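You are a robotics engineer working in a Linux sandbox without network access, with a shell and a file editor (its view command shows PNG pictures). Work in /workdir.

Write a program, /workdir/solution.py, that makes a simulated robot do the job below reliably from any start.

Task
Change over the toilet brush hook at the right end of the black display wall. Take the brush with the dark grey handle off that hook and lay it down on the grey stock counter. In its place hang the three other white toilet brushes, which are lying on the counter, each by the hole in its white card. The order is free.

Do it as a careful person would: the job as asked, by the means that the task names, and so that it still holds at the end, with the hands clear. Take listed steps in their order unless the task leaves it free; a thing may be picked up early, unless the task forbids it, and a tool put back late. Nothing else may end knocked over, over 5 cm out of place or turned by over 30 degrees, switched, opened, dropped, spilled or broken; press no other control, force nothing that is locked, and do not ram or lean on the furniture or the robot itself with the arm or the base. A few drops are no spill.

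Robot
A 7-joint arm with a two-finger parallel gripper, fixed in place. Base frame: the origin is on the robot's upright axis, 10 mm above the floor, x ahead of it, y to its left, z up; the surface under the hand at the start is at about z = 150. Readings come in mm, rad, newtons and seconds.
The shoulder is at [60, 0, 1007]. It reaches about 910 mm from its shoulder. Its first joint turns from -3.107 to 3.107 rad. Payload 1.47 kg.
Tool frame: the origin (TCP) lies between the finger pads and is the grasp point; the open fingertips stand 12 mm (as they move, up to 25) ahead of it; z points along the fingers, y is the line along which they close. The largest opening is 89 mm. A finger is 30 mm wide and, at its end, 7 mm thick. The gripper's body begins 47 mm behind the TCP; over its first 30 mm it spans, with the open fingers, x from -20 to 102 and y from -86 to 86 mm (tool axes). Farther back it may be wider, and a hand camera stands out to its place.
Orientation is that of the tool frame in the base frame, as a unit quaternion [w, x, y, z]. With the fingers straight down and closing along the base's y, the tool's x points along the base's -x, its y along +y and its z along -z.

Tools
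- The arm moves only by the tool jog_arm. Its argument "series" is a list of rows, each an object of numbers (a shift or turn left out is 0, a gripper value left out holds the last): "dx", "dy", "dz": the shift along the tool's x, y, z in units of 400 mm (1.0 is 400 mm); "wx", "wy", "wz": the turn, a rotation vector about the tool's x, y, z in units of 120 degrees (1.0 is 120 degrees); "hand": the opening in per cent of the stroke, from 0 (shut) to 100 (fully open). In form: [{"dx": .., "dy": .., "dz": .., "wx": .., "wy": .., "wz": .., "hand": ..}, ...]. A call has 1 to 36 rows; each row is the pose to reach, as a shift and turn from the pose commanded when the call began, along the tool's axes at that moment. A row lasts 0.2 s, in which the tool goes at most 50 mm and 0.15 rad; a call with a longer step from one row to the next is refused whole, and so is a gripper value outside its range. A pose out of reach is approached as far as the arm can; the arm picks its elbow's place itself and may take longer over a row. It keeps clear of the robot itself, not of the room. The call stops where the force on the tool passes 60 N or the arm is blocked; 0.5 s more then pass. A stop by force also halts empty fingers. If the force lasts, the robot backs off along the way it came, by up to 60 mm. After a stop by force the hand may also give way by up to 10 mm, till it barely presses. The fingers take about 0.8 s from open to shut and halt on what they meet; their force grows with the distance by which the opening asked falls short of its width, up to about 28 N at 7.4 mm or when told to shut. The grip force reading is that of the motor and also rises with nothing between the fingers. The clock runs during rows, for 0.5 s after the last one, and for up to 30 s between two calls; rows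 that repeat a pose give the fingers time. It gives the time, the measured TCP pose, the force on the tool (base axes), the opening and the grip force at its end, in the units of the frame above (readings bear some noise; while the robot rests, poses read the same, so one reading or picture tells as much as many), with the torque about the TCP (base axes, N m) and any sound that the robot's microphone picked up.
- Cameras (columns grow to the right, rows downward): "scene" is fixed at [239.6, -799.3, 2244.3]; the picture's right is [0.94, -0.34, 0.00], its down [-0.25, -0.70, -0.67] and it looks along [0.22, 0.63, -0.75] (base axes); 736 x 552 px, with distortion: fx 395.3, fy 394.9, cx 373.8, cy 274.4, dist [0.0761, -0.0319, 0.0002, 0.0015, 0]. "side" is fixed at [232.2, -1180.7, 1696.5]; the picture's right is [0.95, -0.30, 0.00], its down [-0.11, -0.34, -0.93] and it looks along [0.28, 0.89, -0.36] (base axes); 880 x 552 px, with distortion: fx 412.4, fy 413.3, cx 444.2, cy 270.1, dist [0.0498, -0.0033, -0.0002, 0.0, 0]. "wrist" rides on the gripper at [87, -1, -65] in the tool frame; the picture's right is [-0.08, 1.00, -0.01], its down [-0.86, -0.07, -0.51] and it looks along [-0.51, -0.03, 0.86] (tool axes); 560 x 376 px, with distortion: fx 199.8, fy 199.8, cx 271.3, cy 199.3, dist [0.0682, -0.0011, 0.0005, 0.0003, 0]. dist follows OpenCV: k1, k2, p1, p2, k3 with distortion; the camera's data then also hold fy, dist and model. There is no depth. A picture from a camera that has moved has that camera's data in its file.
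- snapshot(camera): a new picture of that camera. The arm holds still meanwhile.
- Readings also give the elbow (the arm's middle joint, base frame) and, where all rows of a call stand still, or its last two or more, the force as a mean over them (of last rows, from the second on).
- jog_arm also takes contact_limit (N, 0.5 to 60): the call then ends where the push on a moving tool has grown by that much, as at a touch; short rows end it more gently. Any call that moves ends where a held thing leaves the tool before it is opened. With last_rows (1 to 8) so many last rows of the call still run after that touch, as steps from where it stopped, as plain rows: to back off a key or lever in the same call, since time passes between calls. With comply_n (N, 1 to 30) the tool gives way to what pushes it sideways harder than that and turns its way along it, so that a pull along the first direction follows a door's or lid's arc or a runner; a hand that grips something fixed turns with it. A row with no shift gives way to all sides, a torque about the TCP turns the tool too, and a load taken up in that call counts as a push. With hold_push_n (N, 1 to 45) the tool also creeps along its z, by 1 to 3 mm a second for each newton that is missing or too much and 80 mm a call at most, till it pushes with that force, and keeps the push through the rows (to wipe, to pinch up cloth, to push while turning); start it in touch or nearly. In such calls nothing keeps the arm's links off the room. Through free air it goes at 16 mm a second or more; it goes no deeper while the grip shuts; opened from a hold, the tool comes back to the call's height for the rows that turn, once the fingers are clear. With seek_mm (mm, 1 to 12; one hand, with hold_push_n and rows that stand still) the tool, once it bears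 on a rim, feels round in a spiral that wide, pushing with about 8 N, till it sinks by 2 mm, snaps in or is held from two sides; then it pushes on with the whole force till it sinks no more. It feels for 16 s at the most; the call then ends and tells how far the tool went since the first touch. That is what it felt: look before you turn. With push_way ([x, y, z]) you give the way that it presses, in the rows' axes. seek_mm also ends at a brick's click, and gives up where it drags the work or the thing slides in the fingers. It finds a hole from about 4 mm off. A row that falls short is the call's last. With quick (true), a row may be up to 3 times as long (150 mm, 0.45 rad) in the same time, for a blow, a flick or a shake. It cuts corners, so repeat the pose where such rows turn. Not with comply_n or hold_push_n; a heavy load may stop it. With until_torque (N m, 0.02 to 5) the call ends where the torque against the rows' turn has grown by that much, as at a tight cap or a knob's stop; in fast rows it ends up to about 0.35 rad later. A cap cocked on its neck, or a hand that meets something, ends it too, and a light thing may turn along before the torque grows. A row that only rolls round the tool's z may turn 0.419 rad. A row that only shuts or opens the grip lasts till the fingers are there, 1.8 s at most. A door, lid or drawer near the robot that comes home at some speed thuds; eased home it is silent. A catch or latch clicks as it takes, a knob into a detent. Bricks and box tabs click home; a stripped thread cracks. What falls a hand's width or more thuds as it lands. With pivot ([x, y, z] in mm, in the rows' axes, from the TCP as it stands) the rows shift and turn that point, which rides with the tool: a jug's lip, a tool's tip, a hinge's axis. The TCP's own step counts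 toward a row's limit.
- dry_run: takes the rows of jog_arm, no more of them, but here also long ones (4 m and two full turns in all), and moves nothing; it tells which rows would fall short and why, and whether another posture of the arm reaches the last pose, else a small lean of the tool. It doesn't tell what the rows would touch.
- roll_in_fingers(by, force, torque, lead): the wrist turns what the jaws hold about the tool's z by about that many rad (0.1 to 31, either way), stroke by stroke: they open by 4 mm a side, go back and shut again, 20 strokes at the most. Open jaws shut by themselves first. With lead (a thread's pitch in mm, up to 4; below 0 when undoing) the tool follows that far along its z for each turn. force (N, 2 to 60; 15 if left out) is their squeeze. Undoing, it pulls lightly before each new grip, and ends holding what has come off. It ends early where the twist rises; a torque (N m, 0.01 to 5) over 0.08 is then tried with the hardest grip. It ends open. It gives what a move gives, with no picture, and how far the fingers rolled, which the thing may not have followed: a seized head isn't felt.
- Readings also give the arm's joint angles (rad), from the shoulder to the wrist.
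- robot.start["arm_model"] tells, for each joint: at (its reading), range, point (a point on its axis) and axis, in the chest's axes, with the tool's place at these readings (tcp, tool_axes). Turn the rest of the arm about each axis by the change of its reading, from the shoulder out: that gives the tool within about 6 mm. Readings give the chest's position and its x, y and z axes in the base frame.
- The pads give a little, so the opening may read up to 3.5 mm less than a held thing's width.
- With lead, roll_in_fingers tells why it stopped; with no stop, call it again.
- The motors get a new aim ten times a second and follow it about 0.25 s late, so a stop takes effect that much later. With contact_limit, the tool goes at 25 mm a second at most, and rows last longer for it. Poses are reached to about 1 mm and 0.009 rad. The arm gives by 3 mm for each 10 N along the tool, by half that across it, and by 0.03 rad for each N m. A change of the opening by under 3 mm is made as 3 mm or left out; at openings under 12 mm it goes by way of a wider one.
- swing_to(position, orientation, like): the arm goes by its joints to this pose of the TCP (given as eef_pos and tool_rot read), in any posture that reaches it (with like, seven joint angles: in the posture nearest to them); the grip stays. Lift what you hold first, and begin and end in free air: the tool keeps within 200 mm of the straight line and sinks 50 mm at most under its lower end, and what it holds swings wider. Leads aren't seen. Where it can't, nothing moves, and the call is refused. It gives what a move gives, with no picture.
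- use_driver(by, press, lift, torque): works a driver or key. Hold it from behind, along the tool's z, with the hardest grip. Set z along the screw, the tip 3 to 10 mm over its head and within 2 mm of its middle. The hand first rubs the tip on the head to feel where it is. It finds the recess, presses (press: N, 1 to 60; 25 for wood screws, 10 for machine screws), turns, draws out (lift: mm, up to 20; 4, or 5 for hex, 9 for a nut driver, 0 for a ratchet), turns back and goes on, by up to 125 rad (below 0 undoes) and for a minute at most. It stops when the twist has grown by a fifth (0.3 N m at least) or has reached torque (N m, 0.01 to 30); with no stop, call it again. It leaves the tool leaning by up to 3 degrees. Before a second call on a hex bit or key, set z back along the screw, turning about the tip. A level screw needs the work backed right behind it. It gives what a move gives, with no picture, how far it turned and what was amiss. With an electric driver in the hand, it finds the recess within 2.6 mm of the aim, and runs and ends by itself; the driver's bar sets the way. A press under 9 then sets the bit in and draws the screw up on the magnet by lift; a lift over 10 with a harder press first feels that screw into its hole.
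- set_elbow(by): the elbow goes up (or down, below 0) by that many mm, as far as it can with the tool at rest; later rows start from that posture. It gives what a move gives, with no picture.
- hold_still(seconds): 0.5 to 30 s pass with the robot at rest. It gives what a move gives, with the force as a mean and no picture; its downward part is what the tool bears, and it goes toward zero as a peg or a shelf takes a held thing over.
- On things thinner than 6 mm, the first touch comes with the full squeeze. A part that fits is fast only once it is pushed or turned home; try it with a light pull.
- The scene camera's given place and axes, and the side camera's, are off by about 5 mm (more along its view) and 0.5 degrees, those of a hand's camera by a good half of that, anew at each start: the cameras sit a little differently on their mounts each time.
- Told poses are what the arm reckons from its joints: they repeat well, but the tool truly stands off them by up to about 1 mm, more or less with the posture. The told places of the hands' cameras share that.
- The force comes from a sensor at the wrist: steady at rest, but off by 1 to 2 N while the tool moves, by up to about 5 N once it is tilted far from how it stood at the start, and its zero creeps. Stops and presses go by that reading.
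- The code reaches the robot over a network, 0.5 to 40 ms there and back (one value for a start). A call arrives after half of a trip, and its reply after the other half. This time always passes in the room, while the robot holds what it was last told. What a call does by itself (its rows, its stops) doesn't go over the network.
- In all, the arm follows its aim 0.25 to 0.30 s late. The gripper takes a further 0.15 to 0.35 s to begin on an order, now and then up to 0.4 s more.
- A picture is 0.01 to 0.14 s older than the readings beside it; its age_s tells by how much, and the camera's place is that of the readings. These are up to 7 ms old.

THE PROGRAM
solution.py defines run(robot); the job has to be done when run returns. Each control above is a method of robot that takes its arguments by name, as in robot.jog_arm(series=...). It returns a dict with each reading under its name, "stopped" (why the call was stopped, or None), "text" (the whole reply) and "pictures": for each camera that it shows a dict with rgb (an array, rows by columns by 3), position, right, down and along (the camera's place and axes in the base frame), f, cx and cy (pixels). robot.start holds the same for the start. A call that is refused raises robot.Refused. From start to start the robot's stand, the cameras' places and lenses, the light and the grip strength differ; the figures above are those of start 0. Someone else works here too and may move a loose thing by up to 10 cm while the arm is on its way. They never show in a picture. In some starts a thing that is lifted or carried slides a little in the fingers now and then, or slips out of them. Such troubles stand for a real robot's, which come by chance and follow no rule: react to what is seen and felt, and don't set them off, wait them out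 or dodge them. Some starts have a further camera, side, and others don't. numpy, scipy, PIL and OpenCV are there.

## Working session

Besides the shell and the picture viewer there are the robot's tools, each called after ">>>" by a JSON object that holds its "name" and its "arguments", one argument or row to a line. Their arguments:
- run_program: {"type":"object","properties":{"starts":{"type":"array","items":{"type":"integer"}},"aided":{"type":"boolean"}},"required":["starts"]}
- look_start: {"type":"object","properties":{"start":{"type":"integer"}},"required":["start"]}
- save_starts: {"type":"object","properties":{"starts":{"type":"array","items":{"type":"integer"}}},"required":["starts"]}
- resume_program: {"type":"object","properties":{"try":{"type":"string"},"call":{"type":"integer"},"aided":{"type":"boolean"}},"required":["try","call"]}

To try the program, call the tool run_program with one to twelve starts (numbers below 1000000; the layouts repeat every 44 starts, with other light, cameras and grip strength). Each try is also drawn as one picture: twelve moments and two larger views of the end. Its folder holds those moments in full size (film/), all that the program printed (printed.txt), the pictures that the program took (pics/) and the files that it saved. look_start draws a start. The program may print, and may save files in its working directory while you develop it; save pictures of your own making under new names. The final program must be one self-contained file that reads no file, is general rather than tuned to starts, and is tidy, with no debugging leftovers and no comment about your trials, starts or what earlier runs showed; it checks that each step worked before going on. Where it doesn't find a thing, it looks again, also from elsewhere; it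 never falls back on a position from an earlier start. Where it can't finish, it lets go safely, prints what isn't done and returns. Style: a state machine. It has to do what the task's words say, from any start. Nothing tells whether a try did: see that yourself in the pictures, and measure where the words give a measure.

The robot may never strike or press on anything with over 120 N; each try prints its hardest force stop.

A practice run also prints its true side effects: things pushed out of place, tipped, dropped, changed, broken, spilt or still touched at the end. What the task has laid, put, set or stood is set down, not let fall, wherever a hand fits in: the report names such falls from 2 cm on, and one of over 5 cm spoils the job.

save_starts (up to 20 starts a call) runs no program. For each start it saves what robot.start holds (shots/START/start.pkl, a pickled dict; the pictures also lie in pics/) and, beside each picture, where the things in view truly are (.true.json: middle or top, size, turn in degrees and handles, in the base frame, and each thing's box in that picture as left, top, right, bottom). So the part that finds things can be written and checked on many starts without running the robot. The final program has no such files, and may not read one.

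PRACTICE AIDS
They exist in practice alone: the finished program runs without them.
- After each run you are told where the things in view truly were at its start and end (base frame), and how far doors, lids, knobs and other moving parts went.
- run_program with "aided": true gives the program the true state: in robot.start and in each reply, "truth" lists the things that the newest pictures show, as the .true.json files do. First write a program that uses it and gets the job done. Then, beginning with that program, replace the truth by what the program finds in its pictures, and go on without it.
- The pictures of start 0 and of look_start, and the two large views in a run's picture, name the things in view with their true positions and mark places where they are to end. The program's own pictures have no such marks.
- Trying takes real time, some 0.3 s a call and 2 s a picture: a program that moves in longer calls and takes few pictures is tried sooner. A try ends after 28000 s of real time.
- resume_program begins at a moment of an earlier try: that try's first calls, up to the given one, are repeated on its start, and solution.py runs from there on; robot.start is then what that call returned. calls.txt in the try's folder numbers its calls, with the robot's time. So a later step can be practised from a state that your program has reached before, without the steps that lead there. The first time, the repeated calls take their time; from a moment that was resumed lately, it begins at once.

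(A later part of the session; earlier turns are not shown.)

```bash
cd /workdir && ls && wc -l parts/* && cat mk.sh ed.py lg.sh fk.sh && cat parts/a_geom.py parts/b_kin.py parts/c_arm.py
```

```text
__pycache__
base.py
cam.py
crop.py
dev.py
ed.py
ex1.py
ex2.py
ex3.py
ex4.py
ex5.py
exlib.py
exm.sh
fake.py
fix28.pkl
fk.sh
lg.sh
mk.sh
mont.py
parts
parts_012
pics
reach.py
runs
shots
sol_012.py
solution.py
start0
stats.py
t1.py
t10.py
t11.py
t12.py
t13.py
t14.py
t15.py
t16.py
t17.py
t18.py
t2.py
t3.py
t4.py
t5.py
t6.py
t7.py
t8.py
t9.py
v
   72 parts/a_geom.py
  120 parts/b_kin.py
  130 parts/c_arm.py
  141 parts/d_view.py
   80 parts/e_fit.py
  163 parts/f_find.py
  615 parts/g_job.py
 1321 total
#!/bin/bash
cd /workdir
if [ "$1" = final ]; then cat parts/*.py | grep -v '#DBG' > solution.py; else cat parts/*.py > solution.py; fi
python3 -m py_compile solution.py && wc -l solution.py
def sub(p, pairs):
    p='/workdir/parts/'+p+'.py'; s=open(p).read()
    for a,b in pairs:
        assert s.count(a)==1,(p,a,s.count(a))
        s=s.replace(a,b)
    open(p,'w').write(s)
def between(p,a,b,new):
    p='/workdir/parts/'+p+'.py'; s=open(p).read(); assert s.count(a)==1,a; i=s.index(a); j=s.index(b,i); open(p,'w').write(s[:i]+new+s[j:])
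#!/bin/bash
# usage: lg.sh run [from] [to]
f=/workdir/runs/$1/log.txt; [ -f $f ] || f=/workdir/runs/$1/printed.txt
grep -v '^  swing.*None$\|^  handle\|^VIA 1\|^  tried\|stop changed.*)$' $f | awk '/^  pic/{printf "[%s]",$2;next}{print}' | sed 's/  */ /g;s/\[ /[/g' | cut -c1-190 | sed -n "${2:-1},${3:-400}p"
#!/bin/bash
cd /workdir; export OMP_NUM_THREADS=1
a=(); b=(); i=0; for x in "$@"; do if (( i++ % 2 )); then b+=($x); else a+=($x); fi; done
(timeout 560 python3 fake.py "${a[@]}" > /tmp/f1 2>&1 &  timeout 560 python3 fake.py "${b[@]}" > /tmp/f2 2>&1; wait); cat /tmp/f1 /tmp/f2
import collections
import enum
import itertools
import math

import cv2
import numpy as np
from scipy import ndimage, optimize
from scipy.spatial.transform import Rotation

# All lengths are in mm, all angles in radians unless wrapped in rad().
rad = math.radians
EX, EY, EZ = np.eye(3)


class Trouble(Exception):
    """A step did not work out."""


# ---------------------------------------------------------------- geometry

def turn(vector):
    return Rotation.from_rotvec(vector).as_matrix()


def turn_vector(matrix):
    return Rotation.from_matrix(matrix).as_rotvec()


def unit(vectors):
    return vectors / np.linalg.norm(vectors, axis=-1, keepdims=True)


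class Pose:
    """A rigid frame: origin p, axes in the columns of R."""

    def __init__(self, p=(0, 0, 0), R=None):
        self.p = np.array(p, float)
        self.R = np.eye(3) if R is None else np.array(R, float)

    def __call__(self, points):
        return np.asarray(points, float) @ self.R.T + self.p

    def __mul__(self, other):
        return Pose(self(other.p), self.R @ other.R)

    def inverse(self):
        return Pose(-self.R.T @ self.p, self.R.T)

    def shifted(self, by):
        return Pose(self.p + by, self.R)

    def nudged(self, six):
        return self * Pose(six[:3], turn(six[3:6]))

    @property
    def yaw(self):
        return math.atan2(self.R[1, 0], self.R[0, 0])


def level(p, yaw):
    return Pose(p, turn(yaw * EZ))


def pose_of(reply):
    w, x, y, z = reply["tool_rot"]
    return Pose(reply["eef_pos"], Rotation.from_quat([x, y, z, w]).as_matrix())


def facing(heading, tilt):
    """Tool axes with the camera towards a heading and the fingers tilted from straight down towards it."""
    return turn(heading * EZ) @ turn(-tilt * EY) @ np.diag([1.0, -1.0, -1.0])


# ---------------------------------------------------------------- the robot's body

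def box_distance(points, low, high):
    gap = np.maximum(np.array(low) - points, points - np.array(high))
    return np.linalg.norm(np.maximum(gap, 0), axis=-1) + np.minimum(gap.max(axis=-1), 0)


def post_distance(points, x, y, radius, low, high):
    out = np.hypot(points[..., 0] - x, points[..., 1] - y) - radius
    over = np.maximum(low - points[..., 2], points[..., 2] - high)
    return np.hypot(np.maximum(out, 0), np.maximum(over, 0)) + np.minimum(np.maximum(out, over), 0)


class Body:
    """The arm's kinematics, and its clearance from the mast, the room and its load."""

    # Spheres (x, y, z, radius) round the gripper and its camera, in the tool frame.
    HAND = np.array([[0, 0, -190, 50], [0, 0, -130, 50], [0, 45, -70, 42], [0, -45, -70, 42],
                     [85, 0, -80, 38], [0, 0, -8, 38]], float)
    # Upright cylinders (x, y, radius, low, high) from the chest: the mast and its head.
    MAST = ((-100, 170, 38, -400, 520), (-75, 150, 112, 498, 590))
    COLUMN = (60, 0, 70, -400, 0)
    WRIST, WRIST_OFFSET = (0, 0, -247), 76      # the wrist lies that far beside this point of the tool

    def __init__(self, start):
        model = start["arm_model"]
        self.chest = np.array(start["chest position"], float)
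        self.zero = np.array(model["at"])
        self.limits = np.array(model["range"])
        self.points = np.array(model["point"]) + self.chest
        self.axes = unit(np.array(model["axis"]))
        self.tool = Pose(np.array(model["tcp"]) + self.chest,
                         turn(turn_vector(np.array(model["tool_axes"]).T)))
        self.shoulder = self.points[0]
        self.walls = []     # boxes to keep off always: (frame, low corner, high corner)
        self.goods = []     # boxes that the hand works in, and keeps off while it roams
        self.load = np.zeros((0, 4))    # spheres round what the hand holds, in the tool frame

    def forward(self, joints):
        """Tool places, tool axes, joint points and joint axes for rows of joint angles."""
        joints = np.atleast_2d(joints)
        R = np.tile(np.eye(3), (len(joints), 1, 1))
        shift = np.zeros((len(joints), 3))
        points, axes = [], []
        for point, axis, angle in zip(self.points, self.axes, (joints - self.zero).T):
            points.append(R @ point + shift)
            axes.append(R @ axis)
            R = R @ turn(angle[:, None] * axis)
            shift = points[-1] - R @ point
        return R @ self.tool.p + shift, R @ self.tool.R, np.stack(points, 1), np.stack(axes, 1)

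    def solve(self, pose, seeds):
        """The postures that reach a pose, each keeping its seed's third joint."""
        joints = np.array(np.atleast_2d(seeds), float)
        for _ in range(40):
            place, R, points, axes = self.forward(joints)
            error = np.c_[(pose.p - place) / 300, turn_vector(pose.R @ R.transpose(0, 2, 1))]
            done = np.linalg.norm(error, axis=1) < 1e-3
            if done.all():
                break
            J = np.concatenate([np.cross(axes, place[:, None] - points) / 300, axes], axis=2)
            J[:, 2] = 0
            step = (J @ np.linalg.solve(J.transpose(0, 2, 1) @ J + 1e-3 * np.eye(6), error[..., None]))[..., 0]
            step /= np.maximum(1, np.abs(step).max(axis=1, keepdims=True) / 0.4)
            joints += step
            joints[:, :6] = np.clip(joints[:, :6], self.limits[:6, 0], self.limits[:6, 1])
            joints[:, 6] = (joints[:, 6] + math.pi) % math.tau - math.pi
        return joints[done]

    def spheres(self, joints):
        """Centres and radii of spheres that cover the moving links, and the tool's poses."""
        place, R, points, axes = self.forward(joints)
        shoulder, upper, elbow, wrist, flange = (points[:, i] for i in (0, 2, 3, 4, 6))
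        chain = [(shoulder, 95), ((shoulder + upper) / 2, 70), (upper, 70), (elbow, 88),
                 (wrist - 270 * axes[:, 4], 70), (wrist - 180 * axes[:, 4], 55),
                 (wrist - 90 * axes[:, 4], 65), (wrist, 75), (flange - 97 * axes[:, 6], 55)]
        hand = place[:, None] + self.HAND[:, :3] @ R.transpose(0, 2, 1)
        centres = np.concatenate([np.stack([c for c, _ in chain], 1), hand], axis=1)
        return centres, np.r_[[r for _, r in chain], self.HAND[:, 3]], place, R

    def clearance(self, joints, roaming):
        """The least gap for each posture; the load and the goods count while roaming."""
        centres, radii, place, R = self.spheres(joints)
        if roaming:
            centres = np.concatenate([centres, place[:, None] + self.load[:, :3] @ R.transpose(0, 2, 1)], axis=1)
            radii = np.r_[radii, self.load[:, 3]]
        apart = np.linalg.norm(centres[:, 11:, None] - centres[:, None, :6], axis=-1) - radii[:6]
        gaps = [apart.min(axis=2) - radii[11:], post_distance(centres[:, 7:] - self.chest, *self.COLUMN) - radii[7:]]
        gaps += [post_distance(centres - self.chest, *post) - radii for post in self.MAST]
        gaps += [box_distance(frame.inverse()(centres), low, high) - radii
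                 for frame, low, high in self.walls + (self.goods if roaming else [])]
        return np.min([gap.min(axis=1) for gap in gaps], axis=0)

    def stretch(self, pose, shifts):
        """The least distance from the shoulder to the wrist, for a pose moved by each of many shifts."""
        local = (pose(self.WRIST) + shifts - self.shoulder) @ pose.R
        return np.hypot(np.hypot(local[:, 0], local[:, 1]) - self.WRIST_OFFSET, local[:, 2])

    def strain(self, joints):
        """How awkward each posture is: near joint ends, stretched, folded up or nearly singular."""
        margin = np.minimum(joints - self.limits[:, 0], self.limits[:, 1] - joints).min(axis=1)
        wrist = self.forward(joints)[2][:, 4] - self.shoulder
        excess = [(0.4 - margin) / 0.15, (np.linalg.norm(wrist, axis=1) - 615) / 14, (joints[:, 3] - 2.4) / 0.15,
                  (170 - np.linalg.norm(wrist[:, :2], axis=1)) / 50, (0.5 - joints[:, 5]) / 0.2]
        return 0.3 * joints[:, 2] ** 2 + (np.maximum(excess, 0) ** 2).sum(axis=0)

    def posture(self, pose, roaming=False):
        """The best elbow-up posture for a pose and its cost; (None, inf) when out of reach."""
        wrist = pose(self.WRIST) - self.shoulder
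        bearing = math.atan2(wrist[1], wrist[0])
        seeds = [[bearing - 0.8 * twist, 0.0, twist, 1.7, roll, 1.3, spin] for twist in np.linspace(-1.2, 1.2, 9)
                 for roll, spin in ((0, -1.6), (0, 1.6), (-1.7, 1.5), (1.7, -1.5))]
        found = self.solve(pose, seeds)
        found = found[found[:, 5] > 0.15]
        if not len(found):
            return None, math.inf
        costs = self.strain(found) + (np.maximum(0, 45 - self.clearance(found, roaming)) / 15) ** 2
        return found[costs.argmin()], float(costs.min())


# ---------------------------------------------------------------- moving

class Arm:
    """Straight moves, planned swings and the gripper."""

    STROKE = 89.0
    STRAIN = 4.5        # the poorest posture that is accepted

    def __init__(self, robot):
        self.robot = robot
        self.body = Body(robot.start)
        self.reading = robot.start
        self.dice = np.random.default_rng(0)

    @property
    def pose(self):
        return pose_of(self.reading)

    @property
    def joints(self):
        return np.array(self.reading["joint angles"])

    @property
    def width(self):
        return self.reading["grip_width"]

    def follow(self, poses, origin=None, **options):
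        """One row per pose. Rows count from origin, by default from where the tool is read."""
        back = (origin or self.pose).inverse()
        rows = []
        for pose in poses:
            step = back * pose
            values = np.r_[step.p / 400, turn_vector(step.R) / rad(120)]
            rows.append(dict(zip(("dx", "dy", "dz", "wx", "wy", "wz"), values.tolist())))
        self.reading = self.robot.jog_arm(series=rows, **options)
        return not self.reading["stopped"]

    def line(self, goal, pace=25.0, **options):
        """Go straight to a pose at up to pace mm a row; tell whether it was reached."""
        start = self.pose
        shift, twist = goal.p - start.p, turn_vector(start.R.T @ goal.R)
        count = int(min(36, max(np.linalg.norm(shift) / pace, np.linalg.norm(twist) / 0.1) + 1))
        free = self.follow([Pose(start.p + share * shift, start.R @ turn(share * twist))
                            for share in np.arange(1, count + 1) / count], **options)
        miss = goal.inverse() * self.pose
        return free and np.linalg.norm(miss.p) < 4 and np.linalg.norm(turn_vector(miss.R)) < 0.04

    def grip(self, width):
        self.reading = self.robot.jog_arm(series=[{"hand": min(100.0, 100 * width / self.STROKE)}, {}])
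        return self.width

    def feel(self, seconds=0.5):
        """The force on the tool, at rest."""
        self.reading = self.robot.hold_still(seconds=seconds)
        return np.array(self.reading["force"])

    def easiest(self, choices, roaming=False):
        """Of choices (cost, tool poses, answer), the answer that costs least with its postures."""
        best, least = None, math.inf
        for cost, poses, answer in sorted(choices, key=lambda choice: choice[0]):
            if cost >= least:
                break
            strains = [self.body.posture(pose, roaming)[1] for pose in poses]
            if max(strains) < self.STRAIN and cost + sum(strains) < least:
                best, least = answer, cost + sum(strains)
        return best

    def within_reach(self, pose):
        """The pose, drawn towards the shoulder as far as the arm needs."""
        way = unit((self.body.shoulder - pose.p) * (1, 1, 0))
        nearer = (pose.shifted(step * way) for step in range(0, 100, 5))
        return next((near for near in nearer if self.body.posture(near)[1] < self.STRAIN), pose)

    def travel(self, goal):
        """Swing to a pose along a joint path that keeps the arm and its load clear."""
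        end, _ = self.body.posture(goal, roaming=True)
        if end is None:
            raise Trouble("a pose is out of reach")
        for bends in (0, 1, 2, 2, 1, 2, 3, 2, 2, 3):
            route = self._route(self.joints, end, bends)
            if route is None:
                continue
            try:
                for leg in range(bends + 1):
                    self._swing(route[leg], route[leg + 1], goal if leg == bends else None)
                return
            except self.robot.Refused as refusal:
                print("REFUSED", refusal, self.joints, self.asked)  #DBG
                continue
        raise Trouble("there is no free way to a pose")

    def _route(self, begin, end, bends):
        """A short, clear path of straight legs in joint space with so many bends, or None."""
        ends = self.body.clearance(np.array([begin, end]), True)

        def survey(routes, shares):
            """For each route, the clearance that it lacks and its strain at these shares of the way."""
            wanted = np.minimum(45, np.minimum(ends[0] + 120 * shares, ends[1] + 120 * (1 - shares)))
            blend = np.maximum(0, 1 - np.abs(shares[:, None] * (bends + 1) - np.arange(bends + 2)))
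            paths, shape = (blend @ routes).reshape(-1, 7), (-1, len(shares))
            return (np.maximum(0, wanted - self.body.clearance(paths, True).reshape(shape)),
                    self.body.strain(paths).reshape(shape))

        best = np.linspace(begin, end, bends + 2)
        for spread in np.geomspace(0.9, 0.1, 28) if bends else ():
            routes = np.tile(best, (30, 1, 1))
            routes[1:, 1:-1] += spread * self.dice.normal(size=(29, bends, 7)) * (self.dice.random((29, 1, 7)) < 0.35)
            lack, strain = survey(routes, np.linspace(0, 1, 49))
            length = np.sqrt((bends + 1) * (np.diff(routes, axis=1) ** 2).sum(axis=(1, 2)))
            best = routes[np.argmin(lack.max(axis=1) / 10 + lack.mean(axis=1) / 2 + strain.mean(axis=1) + length)]
        lack = survey(best, np.linspace(0, 1, 241))[0].max()
        if bends: print("VIA", bends, "lack", round(lack), "off", np.abs(best - np.linspace(begin, end, bends + 2)).max().round(2), ends.round(), *([begin, end] if bends > 1 else []))  #DBG
        return best if lack < 12 else None

    def _swing(self, begin, end, goal):
        places, axes, _, _ = self.body.forward(begin + np.linspace(0, 1, 9)[:, None] * (end - begin))
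        bulge = np.linalg.norm(places - np.linspace(places[0], places[-1], 9), axis=1).max()
        if bulge > 110 or places[:, 2].min() < min(places[0, 2], places[-1, 2]) - 30:
            self._swing(begin, (begin + end) / 2, None)
            self._swing((begin + end) / 2, end, goal)
            return
        goal = goal or Pose(places[-1], axes[-1])
        x, y, z, w = Rotation.from_matrix(goal.R).as_quat().tolist()
        t0 = self.reading["time"]; self.asked = end  #DBG
        self.reading = self.robot.swing_to(position=goal.p.tolist(), orientation=[w, x, y, z], like=end.tolist())
        print("  swing", round(self.reading["time"] - t0, 1), "s dq", np.abs(end - begin).max().round(2), "qerr", np.abs(end - self.joints).max().round(2), "perr", (self.pose.p - goal.p).round(1), self.reading["stopped"])  #DBG
        if self.reading["stopped"]:
            raise Trouble(f"a swing was stopped: {self.reading['stopped']}")
```

```bash
cd /workdir && cat parts/d_view.py parts/e_fit.py parts/f_find.py
```

```text
# ---------------------------------------------------------------- pictures

class View:
    """One picture with its camera. fix corrects the told pose, in the camera's own axes."""

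    def __init__(self, picture, fix=None, tool=None, opening=0.0):
        self.rgb = np.asarray(picture["rgb"]).astype(np.float32)
        self.grey = self.rgb.mean(axis=2)
        self.pale = self.rgb.min(axis=2)
        axes = np.array([picture["right"], picture["down"], picture["along"]], float).T
        self.told = Pose(picture["position"], turn(turn_vector(axes)))
        self.pose = self.told * (fix or Pose())
        self.focal = np.array([picture["f"], picture.get("fy", picture["f"])], float)
        self.centre = np.array([picture["cx"], picture["cy"]], float)
        self.dist = np.array(picture.get("dist", np.zeros(5)), float)
        self.tool = tool
        self.open = np.pad(np.ones(np.array(self.grey.shape) - 4, np.float32), 2)
        if tool is not None:
            self._mask_gripper(opening / 2)

    def _mask_gripper(self, half):
        tip = fingertip_reach(2 * half) + 4
        parts = [[(x, y, z) for x in (-20, 31) for y in (-62, 62) for z in (-60, -45)]]
        for side in (-1, 1):
            pad = [(x, side * y, tip - 40) for x in (-19, 19) for y in (half - 3, half + 22)]
            parts.append(pad + [(x, side * y, tip) for x in (-19, 19) for y in (half - 3, half + 13)])
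            parts.append(pad + [(x, side * y, -48) for x in (-22, 22) for y in (12, half + 55)])
        for corners in parts:
            outline = self.project(self.tool(corners)).clip(-3000, 3000).astype(np.int32)
            cv2.fillConvexPoly(self.open, cv2.convexHull(outline), 0)

    def project(self, points):
        local = (points - self.pose.p) @ self.pose.R
        depth = np.maximum(local[..., 2], 0.45 * np.hypot(local[..., 0], local[..., 1]) + 1e-6)
        x, y = local[..., 0] / depth, local[..., 1] / depth
        k1, k2, p1, p2, k3 = self.dist
        r2 = x * x + y * y
        radial = 1 + r2 * (k1 + r2 * (k2 + r2 * k3))
        bent = np.stack([x * radial + 2 * p1 * x * y + p2 * (r2 + 2 * x * x),
                         y * radial + p1 * (r2 + 2 * y * y) + 2 * p2 * x * y], axis=-1)
        return bent * self.focal + self.centre

    def rays(self, pixels):
        K = np.array([[self.focal[0], 0, self.centre[0]], [0, self.focal[1], self.centre[1]], [0, 0, 1]])
        flat = cv2.undistortPoints(np.asarray(pixels, float).reshape(-1, 1, 2), K, self.dist)[:, 0]
        return unit(np.c_[flat, np.ones(len(flat))]) @ self.pose.R.T

    def read(self, image, points):
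        """The image's values at a 2-D array of world points, and which of them are in sight."""
        pixels = self.project(points)
        return sample(image, pixels), sample(self.open, pixels) > 0.99


def fingertip_reach(opening):
    """How far the fingertips stand ahead of the TCP."""
    return 25 - 13 * (opening / 89) ** 2.5


def sample(image, pixels):
    pixels = pixels.astype(np.float32)
    return cv2.remap(image, pixels[..., 0], pixels[..., 1], cv2.INTER_LINEAR, borderMode=cv2.BORDER_REPLICATE)


def blur(image, sigma):
    return cv2.GaussianBlur(image, (0, 0), sigma)


def peak_shift(left, middle, right):
    """The offset of a parabola's top from the middle one of three samples."""
    return np.clip(0.5 * (right - left) / np.maximum(2 * middle - left - right, 1e-9), -0.5, 0.5)


def floor_plan(centre, half, cell):
    """A level square of points round centre: rows run along y, columns along x."""
    steps = np.arange(-half, half + cell, cell)
    return centre + steps[None, :, None] * EX + steps[:, None, None] * EY


def grain(view, plan):
    """The fine texture that a view shows on a plane, with plain edges held down."""
    grey, seen = view.read(view.grey, plan)
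    fine = blur(grey, 0.8) - blur(grey, 3)
    return fine / np.sqrt(blur(fine * fine, 3) + 0.3) * seen, seen


def calibrate(views, centre):
    """The hand camera's correction and the counter's height, from its grain in several views."""
    unknown = np.zeros(7 + 6 * len(views))
    spread = np.r_[[3] * 3, [0.006] * 3, 20, np.tile([0.35] * 3 + [0.0008] * 3, len(views))]

    def on_counter(values, index, rays):
        values = values * spread
        pose = views[index].told.nudged(values[7 + 6 * index:]).nudged(values)
        rays = rays @ pose.R.T
        return pose.p[:2] + rays[:, :2] * ((centre[2] + values[6] - pose.p[2]) / rays[:, 2:])

    def misfit(values):
        return np.concatenate([(on_counter(values, i, a) - on_counter(values, j, b)).ravel()
                               for i, j, a, b in pairs])

    for search in (24, 5):
        plan = floor_plan(centre + unknown[6] * spread[6] * EZ, 400, 1.25)
        pairs = match_grain(views, plan, search)
        if sum(len(pair[2]) for pair in pairs) < 40:
            raise Trouble("the counter's top is not seen well enough")
        for scale in (8, 3, 1, 0.6):
            weights = 1 / np.hypot(scale, misfit(unknown)) / 1.5
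            unknown = optimize.least_squares(lambda v: np.r_[misfit(v) * weights, v], unknown, max_nfev=5).x
        fix = Pose().nudged(unknown * spread)
        for view in views:
            view.pose = view.told * fix
    print("calib", (unknown * spread)[:3].round(2), np.degrees((unknown * spread)[3:6]).round(2), "h", round(centre[2] + unknown[6] * spread[6], 2), "n", [len(p[2]) for p in pairs], "res", np.median(np.abs(misfit(unknown))).round(2), "arm", np.abs(unknown[7:]).max().round(1))  #DBG
    return fix, centre[2] + unknown[6] * spread[6]


def match_grain(views, plan, search, half=16):
    """For each pair of views, the rays (camera axes) to patches of a plane that both show."""
    grains = [grain(view, plan) for view in views]
    whole = [ndimage.minimum_filter(seen, 2 * half + 9) for _, seen in grains]
    cell = plan[0, 1, 0] - plan[0, 0, 0]
    spots = range(half + search, len(plan) - half - search, 24)
    pairs = []
    for i, j in zip(*np.triu_indices(len(views), 1)):
        first, second = [], []
        for row, col in ((r, c) for r in spots for c in spots if whole[i][r, c] and whole[j][r, c]):
            wide = half + search
            score = cv2.matchTemplate(grains[j][0][row - wide:row + wide, col - wide:col + wide],
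                                      grains[i][0][row - half:row + half, col - half:col + half],
                                      cv2.TM_CCOEFF_NORMED)
            r, c = np.unravel_index(score.argmax(), score.shape)
            if score[r, c] > 0.45 and 0 < min(r, c) and max(r, c) < 2 * search \
                    and (score > 0.7 * score[r, c]).sum() < 14:
                shift = (c - search + peak_shift(*score[r, c - 1:c + 2]),
                         r - search + peak_shift(*score[r - 1:r + 2, c]), 0)
                first.append(plan[row, col])
                second.append(plan[row, col] + cell * np.array(shift))
        if first:
            pairs.append((i, j, views[i].pose.inverse()(first), views[j].pose.inverse()(second)))
    return pairs


# ---------------------------------------------------------------- fitting outlines to pictures

def edge(begin, end, spacing=3.0, radii=(0, 0), flat=0.0):
    """Rows (point, tangent, radius, flattening in z) along an edge that has the thing on its left as seen."""
    begin, end = np.array(begin, float), np.array(end, float)
    count = int(np.linalg.norm(end - begin) / spacing) + 2
    return np.c_[np.linspace(begin, end, count), np.tile(unit(end - begin), (count, 1)),
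                 np.linspace(*radii, count), np.full(count, flat)]


def rod(begin, end, radii, spacing=3.0, flat=0.0):
    """Both sides of a round or oval rod."""
    return np.r_[edge(begin, end, spacing, radii, flat), edge(end, begin, spacing, radii[::-1], flat)]


def silhouette(outline, eye):
    """Where an outline's edges lie when seen from eye, and their outward directions."""
    points, tangents, radii, flat = np.split(outline, (3, 6, 7), axis=1)
    sight = eye - points
    sight -= tangents * (sight * tangents).sum(axis=1, keepdims=True)
    outward = np.cross(tangents, unit(sight))
    radii = radii * (1 - flat * outward[:, 2:] ** 2)
    share = np.minimum(radii / np.linalg.norm(sight, axis=1, keepdims=True), 0.9)
    return points + radii * (share * unit(sight) + np.sqrt(1 - share ** 2) * outward), outward


def find_edges(view, image, outline, pose, search):
    """Look across each edge, up to search mm, for the place where the image drops outwards."""
    points, outward = silhouette(outline, pose.inverse()(view.pose.p))
    pixels = view.project(pose(points))
    along = unit(view.project(pose(points + 0.5 * outline[:, 3:6])) - pixels)
    across = view.project(pose(points + outward)) - pixels
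    across -= along * (across * along).sum(axis=1, keepdims=True)
    reach = np.maximum(2.0, search * np.linalg.norm(across, axis=1))
    across = unit(across)
    steps = np.arange(-2 * int(min(reach.max(), 40)) - 4, 2 * int(min(reach.max(), 40)) + 5) / 2
    profile = np.mean([sample(image, (pixels + side * along)[:, None] + steps[:, None] * across[:, None])
                       for side in (-1.5, -0.5, 0.5, 1.5)], axis=0)
    drop = -ndimage.gaussian_filter1d(profile, 1.6, axis=1, order=1, mode="nearest")
    crests = np.maximum(drop, 0) * (drop == ndimage.maximum_filter1d(drop, 3, axis=1))
    crests = (crests * np.maximum(0, 1 - (steps / (1.3 * reach[:, None])) ** 2))[:, 1:-1]
    best = crests.argmax(axis=1) + 1
    before, top, after = (drop[np.arange(len(best)), best + k] for k in (-1, 0, 1))
    offset = steps[best] + peak_shift(before, top, after) / 2
    seen = sample(view.open, pixels[None])[0] > 0.99
    weight = seen * crests.any(axis=1) * np.clip((top - 1) / 2, 0, 1)
    return points, pixels + offset[:, None] * across, across, weight, seen


def fit_outline(sights, pose, spread, searches, tolerance):
    """Move a pose till its outlines lie on the edges of the sights (view, image, outline).

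    spread tells how far the pose may be off. Returns the pose and, for each sight, one value
    per outline row: 1 within tolerance (pixels) of an edge, 0 off it, NaN out of sight.
    """
    change, spread = np.zeros(6), np.array(spread)

    def misfit(values):
        moved = pose.nudged(values * spread)
        return np.concatenate([((view.project(moved(points)) - found) * across).sum(axis=1)
                               for (view, _, _), (points, found, across, _, _) in zip(sights, edges)])

    for search in searches:
        edges = [find_edges(*sight, pose.nudged(change * spread), search) for sight in sights]
        strength = np.concatenate([found[3] for found in edges])
        for scale in np.geomspace(max(tolerance, search), max(tolerance / 2, search / 6), 5):
            errors = misfit(change)
            J = np.array([(misfit(change + 0.01 * step) - errors) / 0.01 for step in np.eye(6)])
            weighted = J * strength / (1 + (errors / scale) ** 2) ** 2
            change -= np.linalg.solve(weighted @ J.T + np.eye(6), weighted @ errors + change)
    hits = np.where(np.concatenate([found[4] for found in edges]),
                    (np.abs(misfit(change)) < tolerance) & (strength > 0.2), np.nan)
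    return pose.nudged(change * spread), np.split(hits, np.cumsum([len(s[2]) for s in sights])[:-1])


def support(hits):
    """The share of the edge rows in sight that lie on an edge; a few rows alone count for little."""
    return float(np.nansum(hits) / (np.isfinite(hits).sum() + 2))


# ---------------------------------------------------------------- the things, and finding them

WIRE_RADIUS = 2.3
TIP = np.array([-18.5, 0, 9.3])     # from the hook's bend; its x runs to the wall, its z up
CARD_LENGTH, CARD_WIDTH, CARD_OFFSET = 166.2, 79.7, 11.3
SHAFT_HEIGHT = 11.5


class Brush:
    """A kind of brush. Its frame lies at the top of the bare white shaft, x towards the hole."""

    def __init__(self, hole, balance, height, parts, discs, face=0):
        self.face = face            # 1 with a wide card on the +z side of the handle, -1 on the other
        self.hole = hole            # x of the hole's middle
        self.balance = balance      # x of the centre of mass
        self.height = height        # of the shaft's axis when it lies flat
        self.parts = parts          # outlines, each of which has to be seen
        self.discs = np.array(discs, float)     # (x, y, radius) of discs that cover it

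    def fit(self, views, guesses, spread):
        """The pose near one of the guesses that suits the views best, and how well they bear it out (0 to 1)."""
        middle = Pose(self.balance * EX)
        outline = np.concatenate(self.parts)
        outline[:, 0] -= self.balance
        sights = [(view, view.pale, outline) for view in views]
        starts = [(guesses[0], (3, 1.5, 1))] + [(guess, (12, 6, 3, 1.5, 1)) for guess in guesses]
        best, most = None, [-1]
        for guess, searches in starts:
            pose, hits = fit_outline(sights, guess * middle, spread, searches, 1.2)
            hits = np.split(np.array(hits), np.cumsum([len(part) for part in self.parts])[:-1], axis=1)
            shares = [support(part) for part in hits]
            if sum(shares) > sum(most) + 0.05:
                best, most = pose * middle.inverse(), shares
            if min(most) > 0.85:
                break
        self.shares = [round(s, 2) for s in most]  #DBG
        return best, min(most)


def carded_brush(face):
    w, z = CARD_WIDTH / 2, face * CARD_OFFSET
    shaft = rod((-18, 0, 0), (-190, 0, 0), (10.3, 8.7), 4)
    rim = np.r_[edge((7, -w, z), (CARD_LENGTH - 7, -w, z)), edge((CARD_LENGTH - 7, w, z), (7, w, z)),
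                edge((CARD_LENGTH, 7 - w, z), (CARD_LENGTH, w - 7, z))]
    corner = [((8, w), (5, w)), ((1.9, w - 0.7), (0.7, w - 1.9)), ((0, w - 4.5), (0, 25))]
    corners = np.concatenate([np.r_[edge((x0, y0, z), (x1, y1, z), 1), edge((x1, -y1, z), (x0, -y0, z), 1)]
                              for (x0, y0), (x1, y1) in corner])
    discs = [(x, 0, 46) for x in (20, 62, 104, 146)] + [(x, 0, 24) for x in range(-200, -20, 32)]
    discs += [(-240, 0, 36), (-275, 22 * face, 36)]
    return Brush(145.2, -108, SHAFT_HEIGHT, [shaft, rim, corners], discs, face)


CARD_UP, CARD_DOWN = carded_brush(1), carded_brush(-1)
SHAFT = Brush(CARD_UP.hole, CARD_UP.balance, SHAFT_HEIGHT, CARD_UP.parts[:1], [])
OLD_BRUSH = Brush(132.5, -95, 18,
                  [rod((-4, 0, 0), (-180, 0, 0), (11.1, 9.3), 4, 0.18), edge((0, -5, 8.5), (0, 5, 8.5), 0.7)],
                  [(x, 3, 24) for x in range(-230, 180, 30)] + [(-250, -25, 44), (-285, -25, 44)])


def strip_means(image, cell):
    """A function that gives the image's mean over a strip placed relative to each cell."""
    def strip(x0, x1, y, width):
        mean = cv2.blur(image, (int((x1 - x0) / cell) | 1, int(width / cell) | 1))
        return np.roll(mean, (-round(y / cell), -round((x0 + x1) / 2 / cell)), axis=(0, 1))
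    return strip


def peaks_of(score, size, least, count=8):
    peaks = np.argwhere((score == ndimage.maximum_filter(score, size)) & (score > least))
    return sorted(map(tuple, peaks), key=lambda peak: -score[peak])[:count]


def spot_lying(view, centre, half):
    """Rough poses of lying brushes: a pale shaft with a wide card at one end, bristles at the other."""
    cell = 4.0
    plan = floor_plan(centre + SHAFT_HEIGHT * EZ, half, cell)
    pale, seen = view.read(blur(view.pale, 0.6), plan)
    pale = np.log(np.where(seen, pale, np.median(pale[seen]) if seen.any() else 0) + 20).astype(np.float32)
    size, middle = pale.shape, (len(pale) - 1) / 2
    best, heading = np.zeros(size, np.float32), np.zeros(size)
    for degrees in range(0, 360, 3):
        spin = cv2.getRotationMatrix2D((middle, middle), degrees, 1)
        strip = strip_means(cv2.warpAffine(pale, spin, size, borderMode=cv2.BORDER_REPLICATE), cell)
        white, ground = [], []
        for x in (-185, -125, -65):
            white.append(strip(x, x + 50, 0, 8))
            ground.append(np.maximum(strip(x, x + 50, 22, 8), strip(x, x + 50, -22, 8)))
        for y in (-26, 26):
            white += [strip(8, 32, y, 12), strip(50, 150, y, 12)]
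            ground += [strip(-32, -8, y, 12), strip(-130, -40, y, 12)]
        white, ground = np.array(white), np.array(ground)
        bristles = ground.mean(axis=0) - strip(-265, -215, 0, 52)
        card_end = white.mean(axis=0) - strip(180, 200, 0, 60) + 0.2
        contrast = np.log(np.clip([*(white - ground), bristles, card_end], 1e-4, 0.4)).mean(axis=0)
        score = np.exp(contrast - 2.5 * white.std(axis=0) - 2 * ground.std(axis=0))
        score = cv2.warpAffine(score, spin, size, flags=cv2.WARP_INVERSE_MAP | cv2.INTER_LINEAR)
        heading[score > best] = rad(degrees)
        best = np.maximum(best, score)
    return [(level(plan[peak], heading[peak]), float(best[peak])) for peak in peaks_of(best, 19, 0.08)]


def spot_hanging(views, frame, low, high):
    """Places in a box where an upright white shaft ends under a dark handle, as all views agree."""
    cell = 4.0
    xs, ys, zs = (np.arange(a, b, step) for a, b, step in zip(low, high, (2 * cell, cell, cell)))
    wall = ys[:, None, None] * EY + zs[None, :, None] * EZ
    images = [np.log(view.pale + 20) for view in views]
    score = np.ones((len(xs), len(ys), len(zs)), np.float32)
    for layer, x in zip(score, xs):
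        for view, image in zip(views, images):
            pale, seen = view.read(image, frame(wall + x * EX))
            strip = strip_means(pale, cell)
            contrasts = [strip(z, z + 40, 0, 4) - np.maximum(strip(z, z + 40, 28, 8), strip(z, z + 40, -28, 8))
                         for z in (-44, -84)]
            contrasts += [strip(-24, -4, 0, 4) - strip(4, z, 0, 4) for z in (24, 80)]
            layer *= seen * np.maximum(0, np.min(contrasts, axis=0))
    score **= 1 / len(views)
    return [(frame((xs[i], ys[j], zs[k])), float(score[i, j, k])) for i, j, k in peaks_of(score, 15, 0.25)]


def fit_hook(views, guess, shifts, spread):
    """The pose of the hook's bend from its grey wire before coloured goods, and the tip's support."""
    radii = (WIRE_RADIUS, WIRE_RADIUS)
    tip, bar = rod(0.1 * TIP, 0.95 * TIP, radii, 1), rod((3, 0, 0), (90, 0, 0), radii, 2)
    sights = [(view, view.pale - 1.5 * view.rgb.max(axis=2), np.r_[tip, bar]) for view in views]
    fits = [fit_outline(sights, guess * Pose(shift * EX), spread, (8, 4, 2, 2), 2.5) for shift in shifts]
    return max(((pose, support(np.array(hits)[:, :len(tip)])) for pose, hits in fits), key=lambda fit: fit[1])


def room_heading(views):
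    """The direction of the room's level edges, to within a quarter turn."""
    trials = np.radians(np.arange(0, 90, 0.05))
    votes = np.zeros(len(trials))
    for view in views:
        lines = cv2.createLineSegmentDetector().detect(np.uint8(16 * np.sqrt(view.grey.clip(0, 254))))[0][:, 0]
        lengths = np.linalg.norm(lines[:, :2] - lines[:, 2:], axis=1)
        normals = unit(np.cross(view.rays(lines[:, :2]), view.rays(lines[:, 2:])))
        useful = (lengths > 20) & (np.abs(normals[:, 2]) > 0.1) & (np.abs(normals[:, 2]) < 0.95)
        useful &= sample(view.open, (lines[None, :, :2] + lines[None, :, 2:]) / 2)[0] > 0.5
        headings = np.arctan2(normals[useful, 1], normals[useful, 0])
        votes += np.exp((np.cos(4 * (headings - trials[:, None])) - 1) / (4 * rad(1)) ** 2) @ lengths[useful]
    return float(trials[votes.argmax()])


def bare_counter(views, plan):
    """Where the counter's own top shows: even in tone, and with the same grain in two views."""
    grains = []
    for view in views:
        fine, seen = grain(view, plan)
        tone = blur(np.log(view.read(view.pale, plan)[0] + 10), 1.8)
        slope = np.hypot(*np.gradient(tone))
        grains.append((fine, tone, seen & (ndimage.maximum_filter(slope, 5) < 0.035)))
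    bare = np.zeros(plan.shape[:2], bool)
    for (a, tone, even_a), (b, _, even_b) in itertools.combinations(grains, 2):
        even = even_a & even_b
        a, b = a * even, b * even
        agreed = even & (blur(a * b, 4) > 0.45 * np.sqrt(blur(a * a, 4) * blur(b * b, 4) + 0.01))
        if agreed.any():
            bare |= agreed & (np.abs(tone - np.median(tone[agreed])) < 0.3)
    holes, _ = ndimage.label(~bare)
    return bare | (np.bincount(holes.ravel())[holes] < 150)
```

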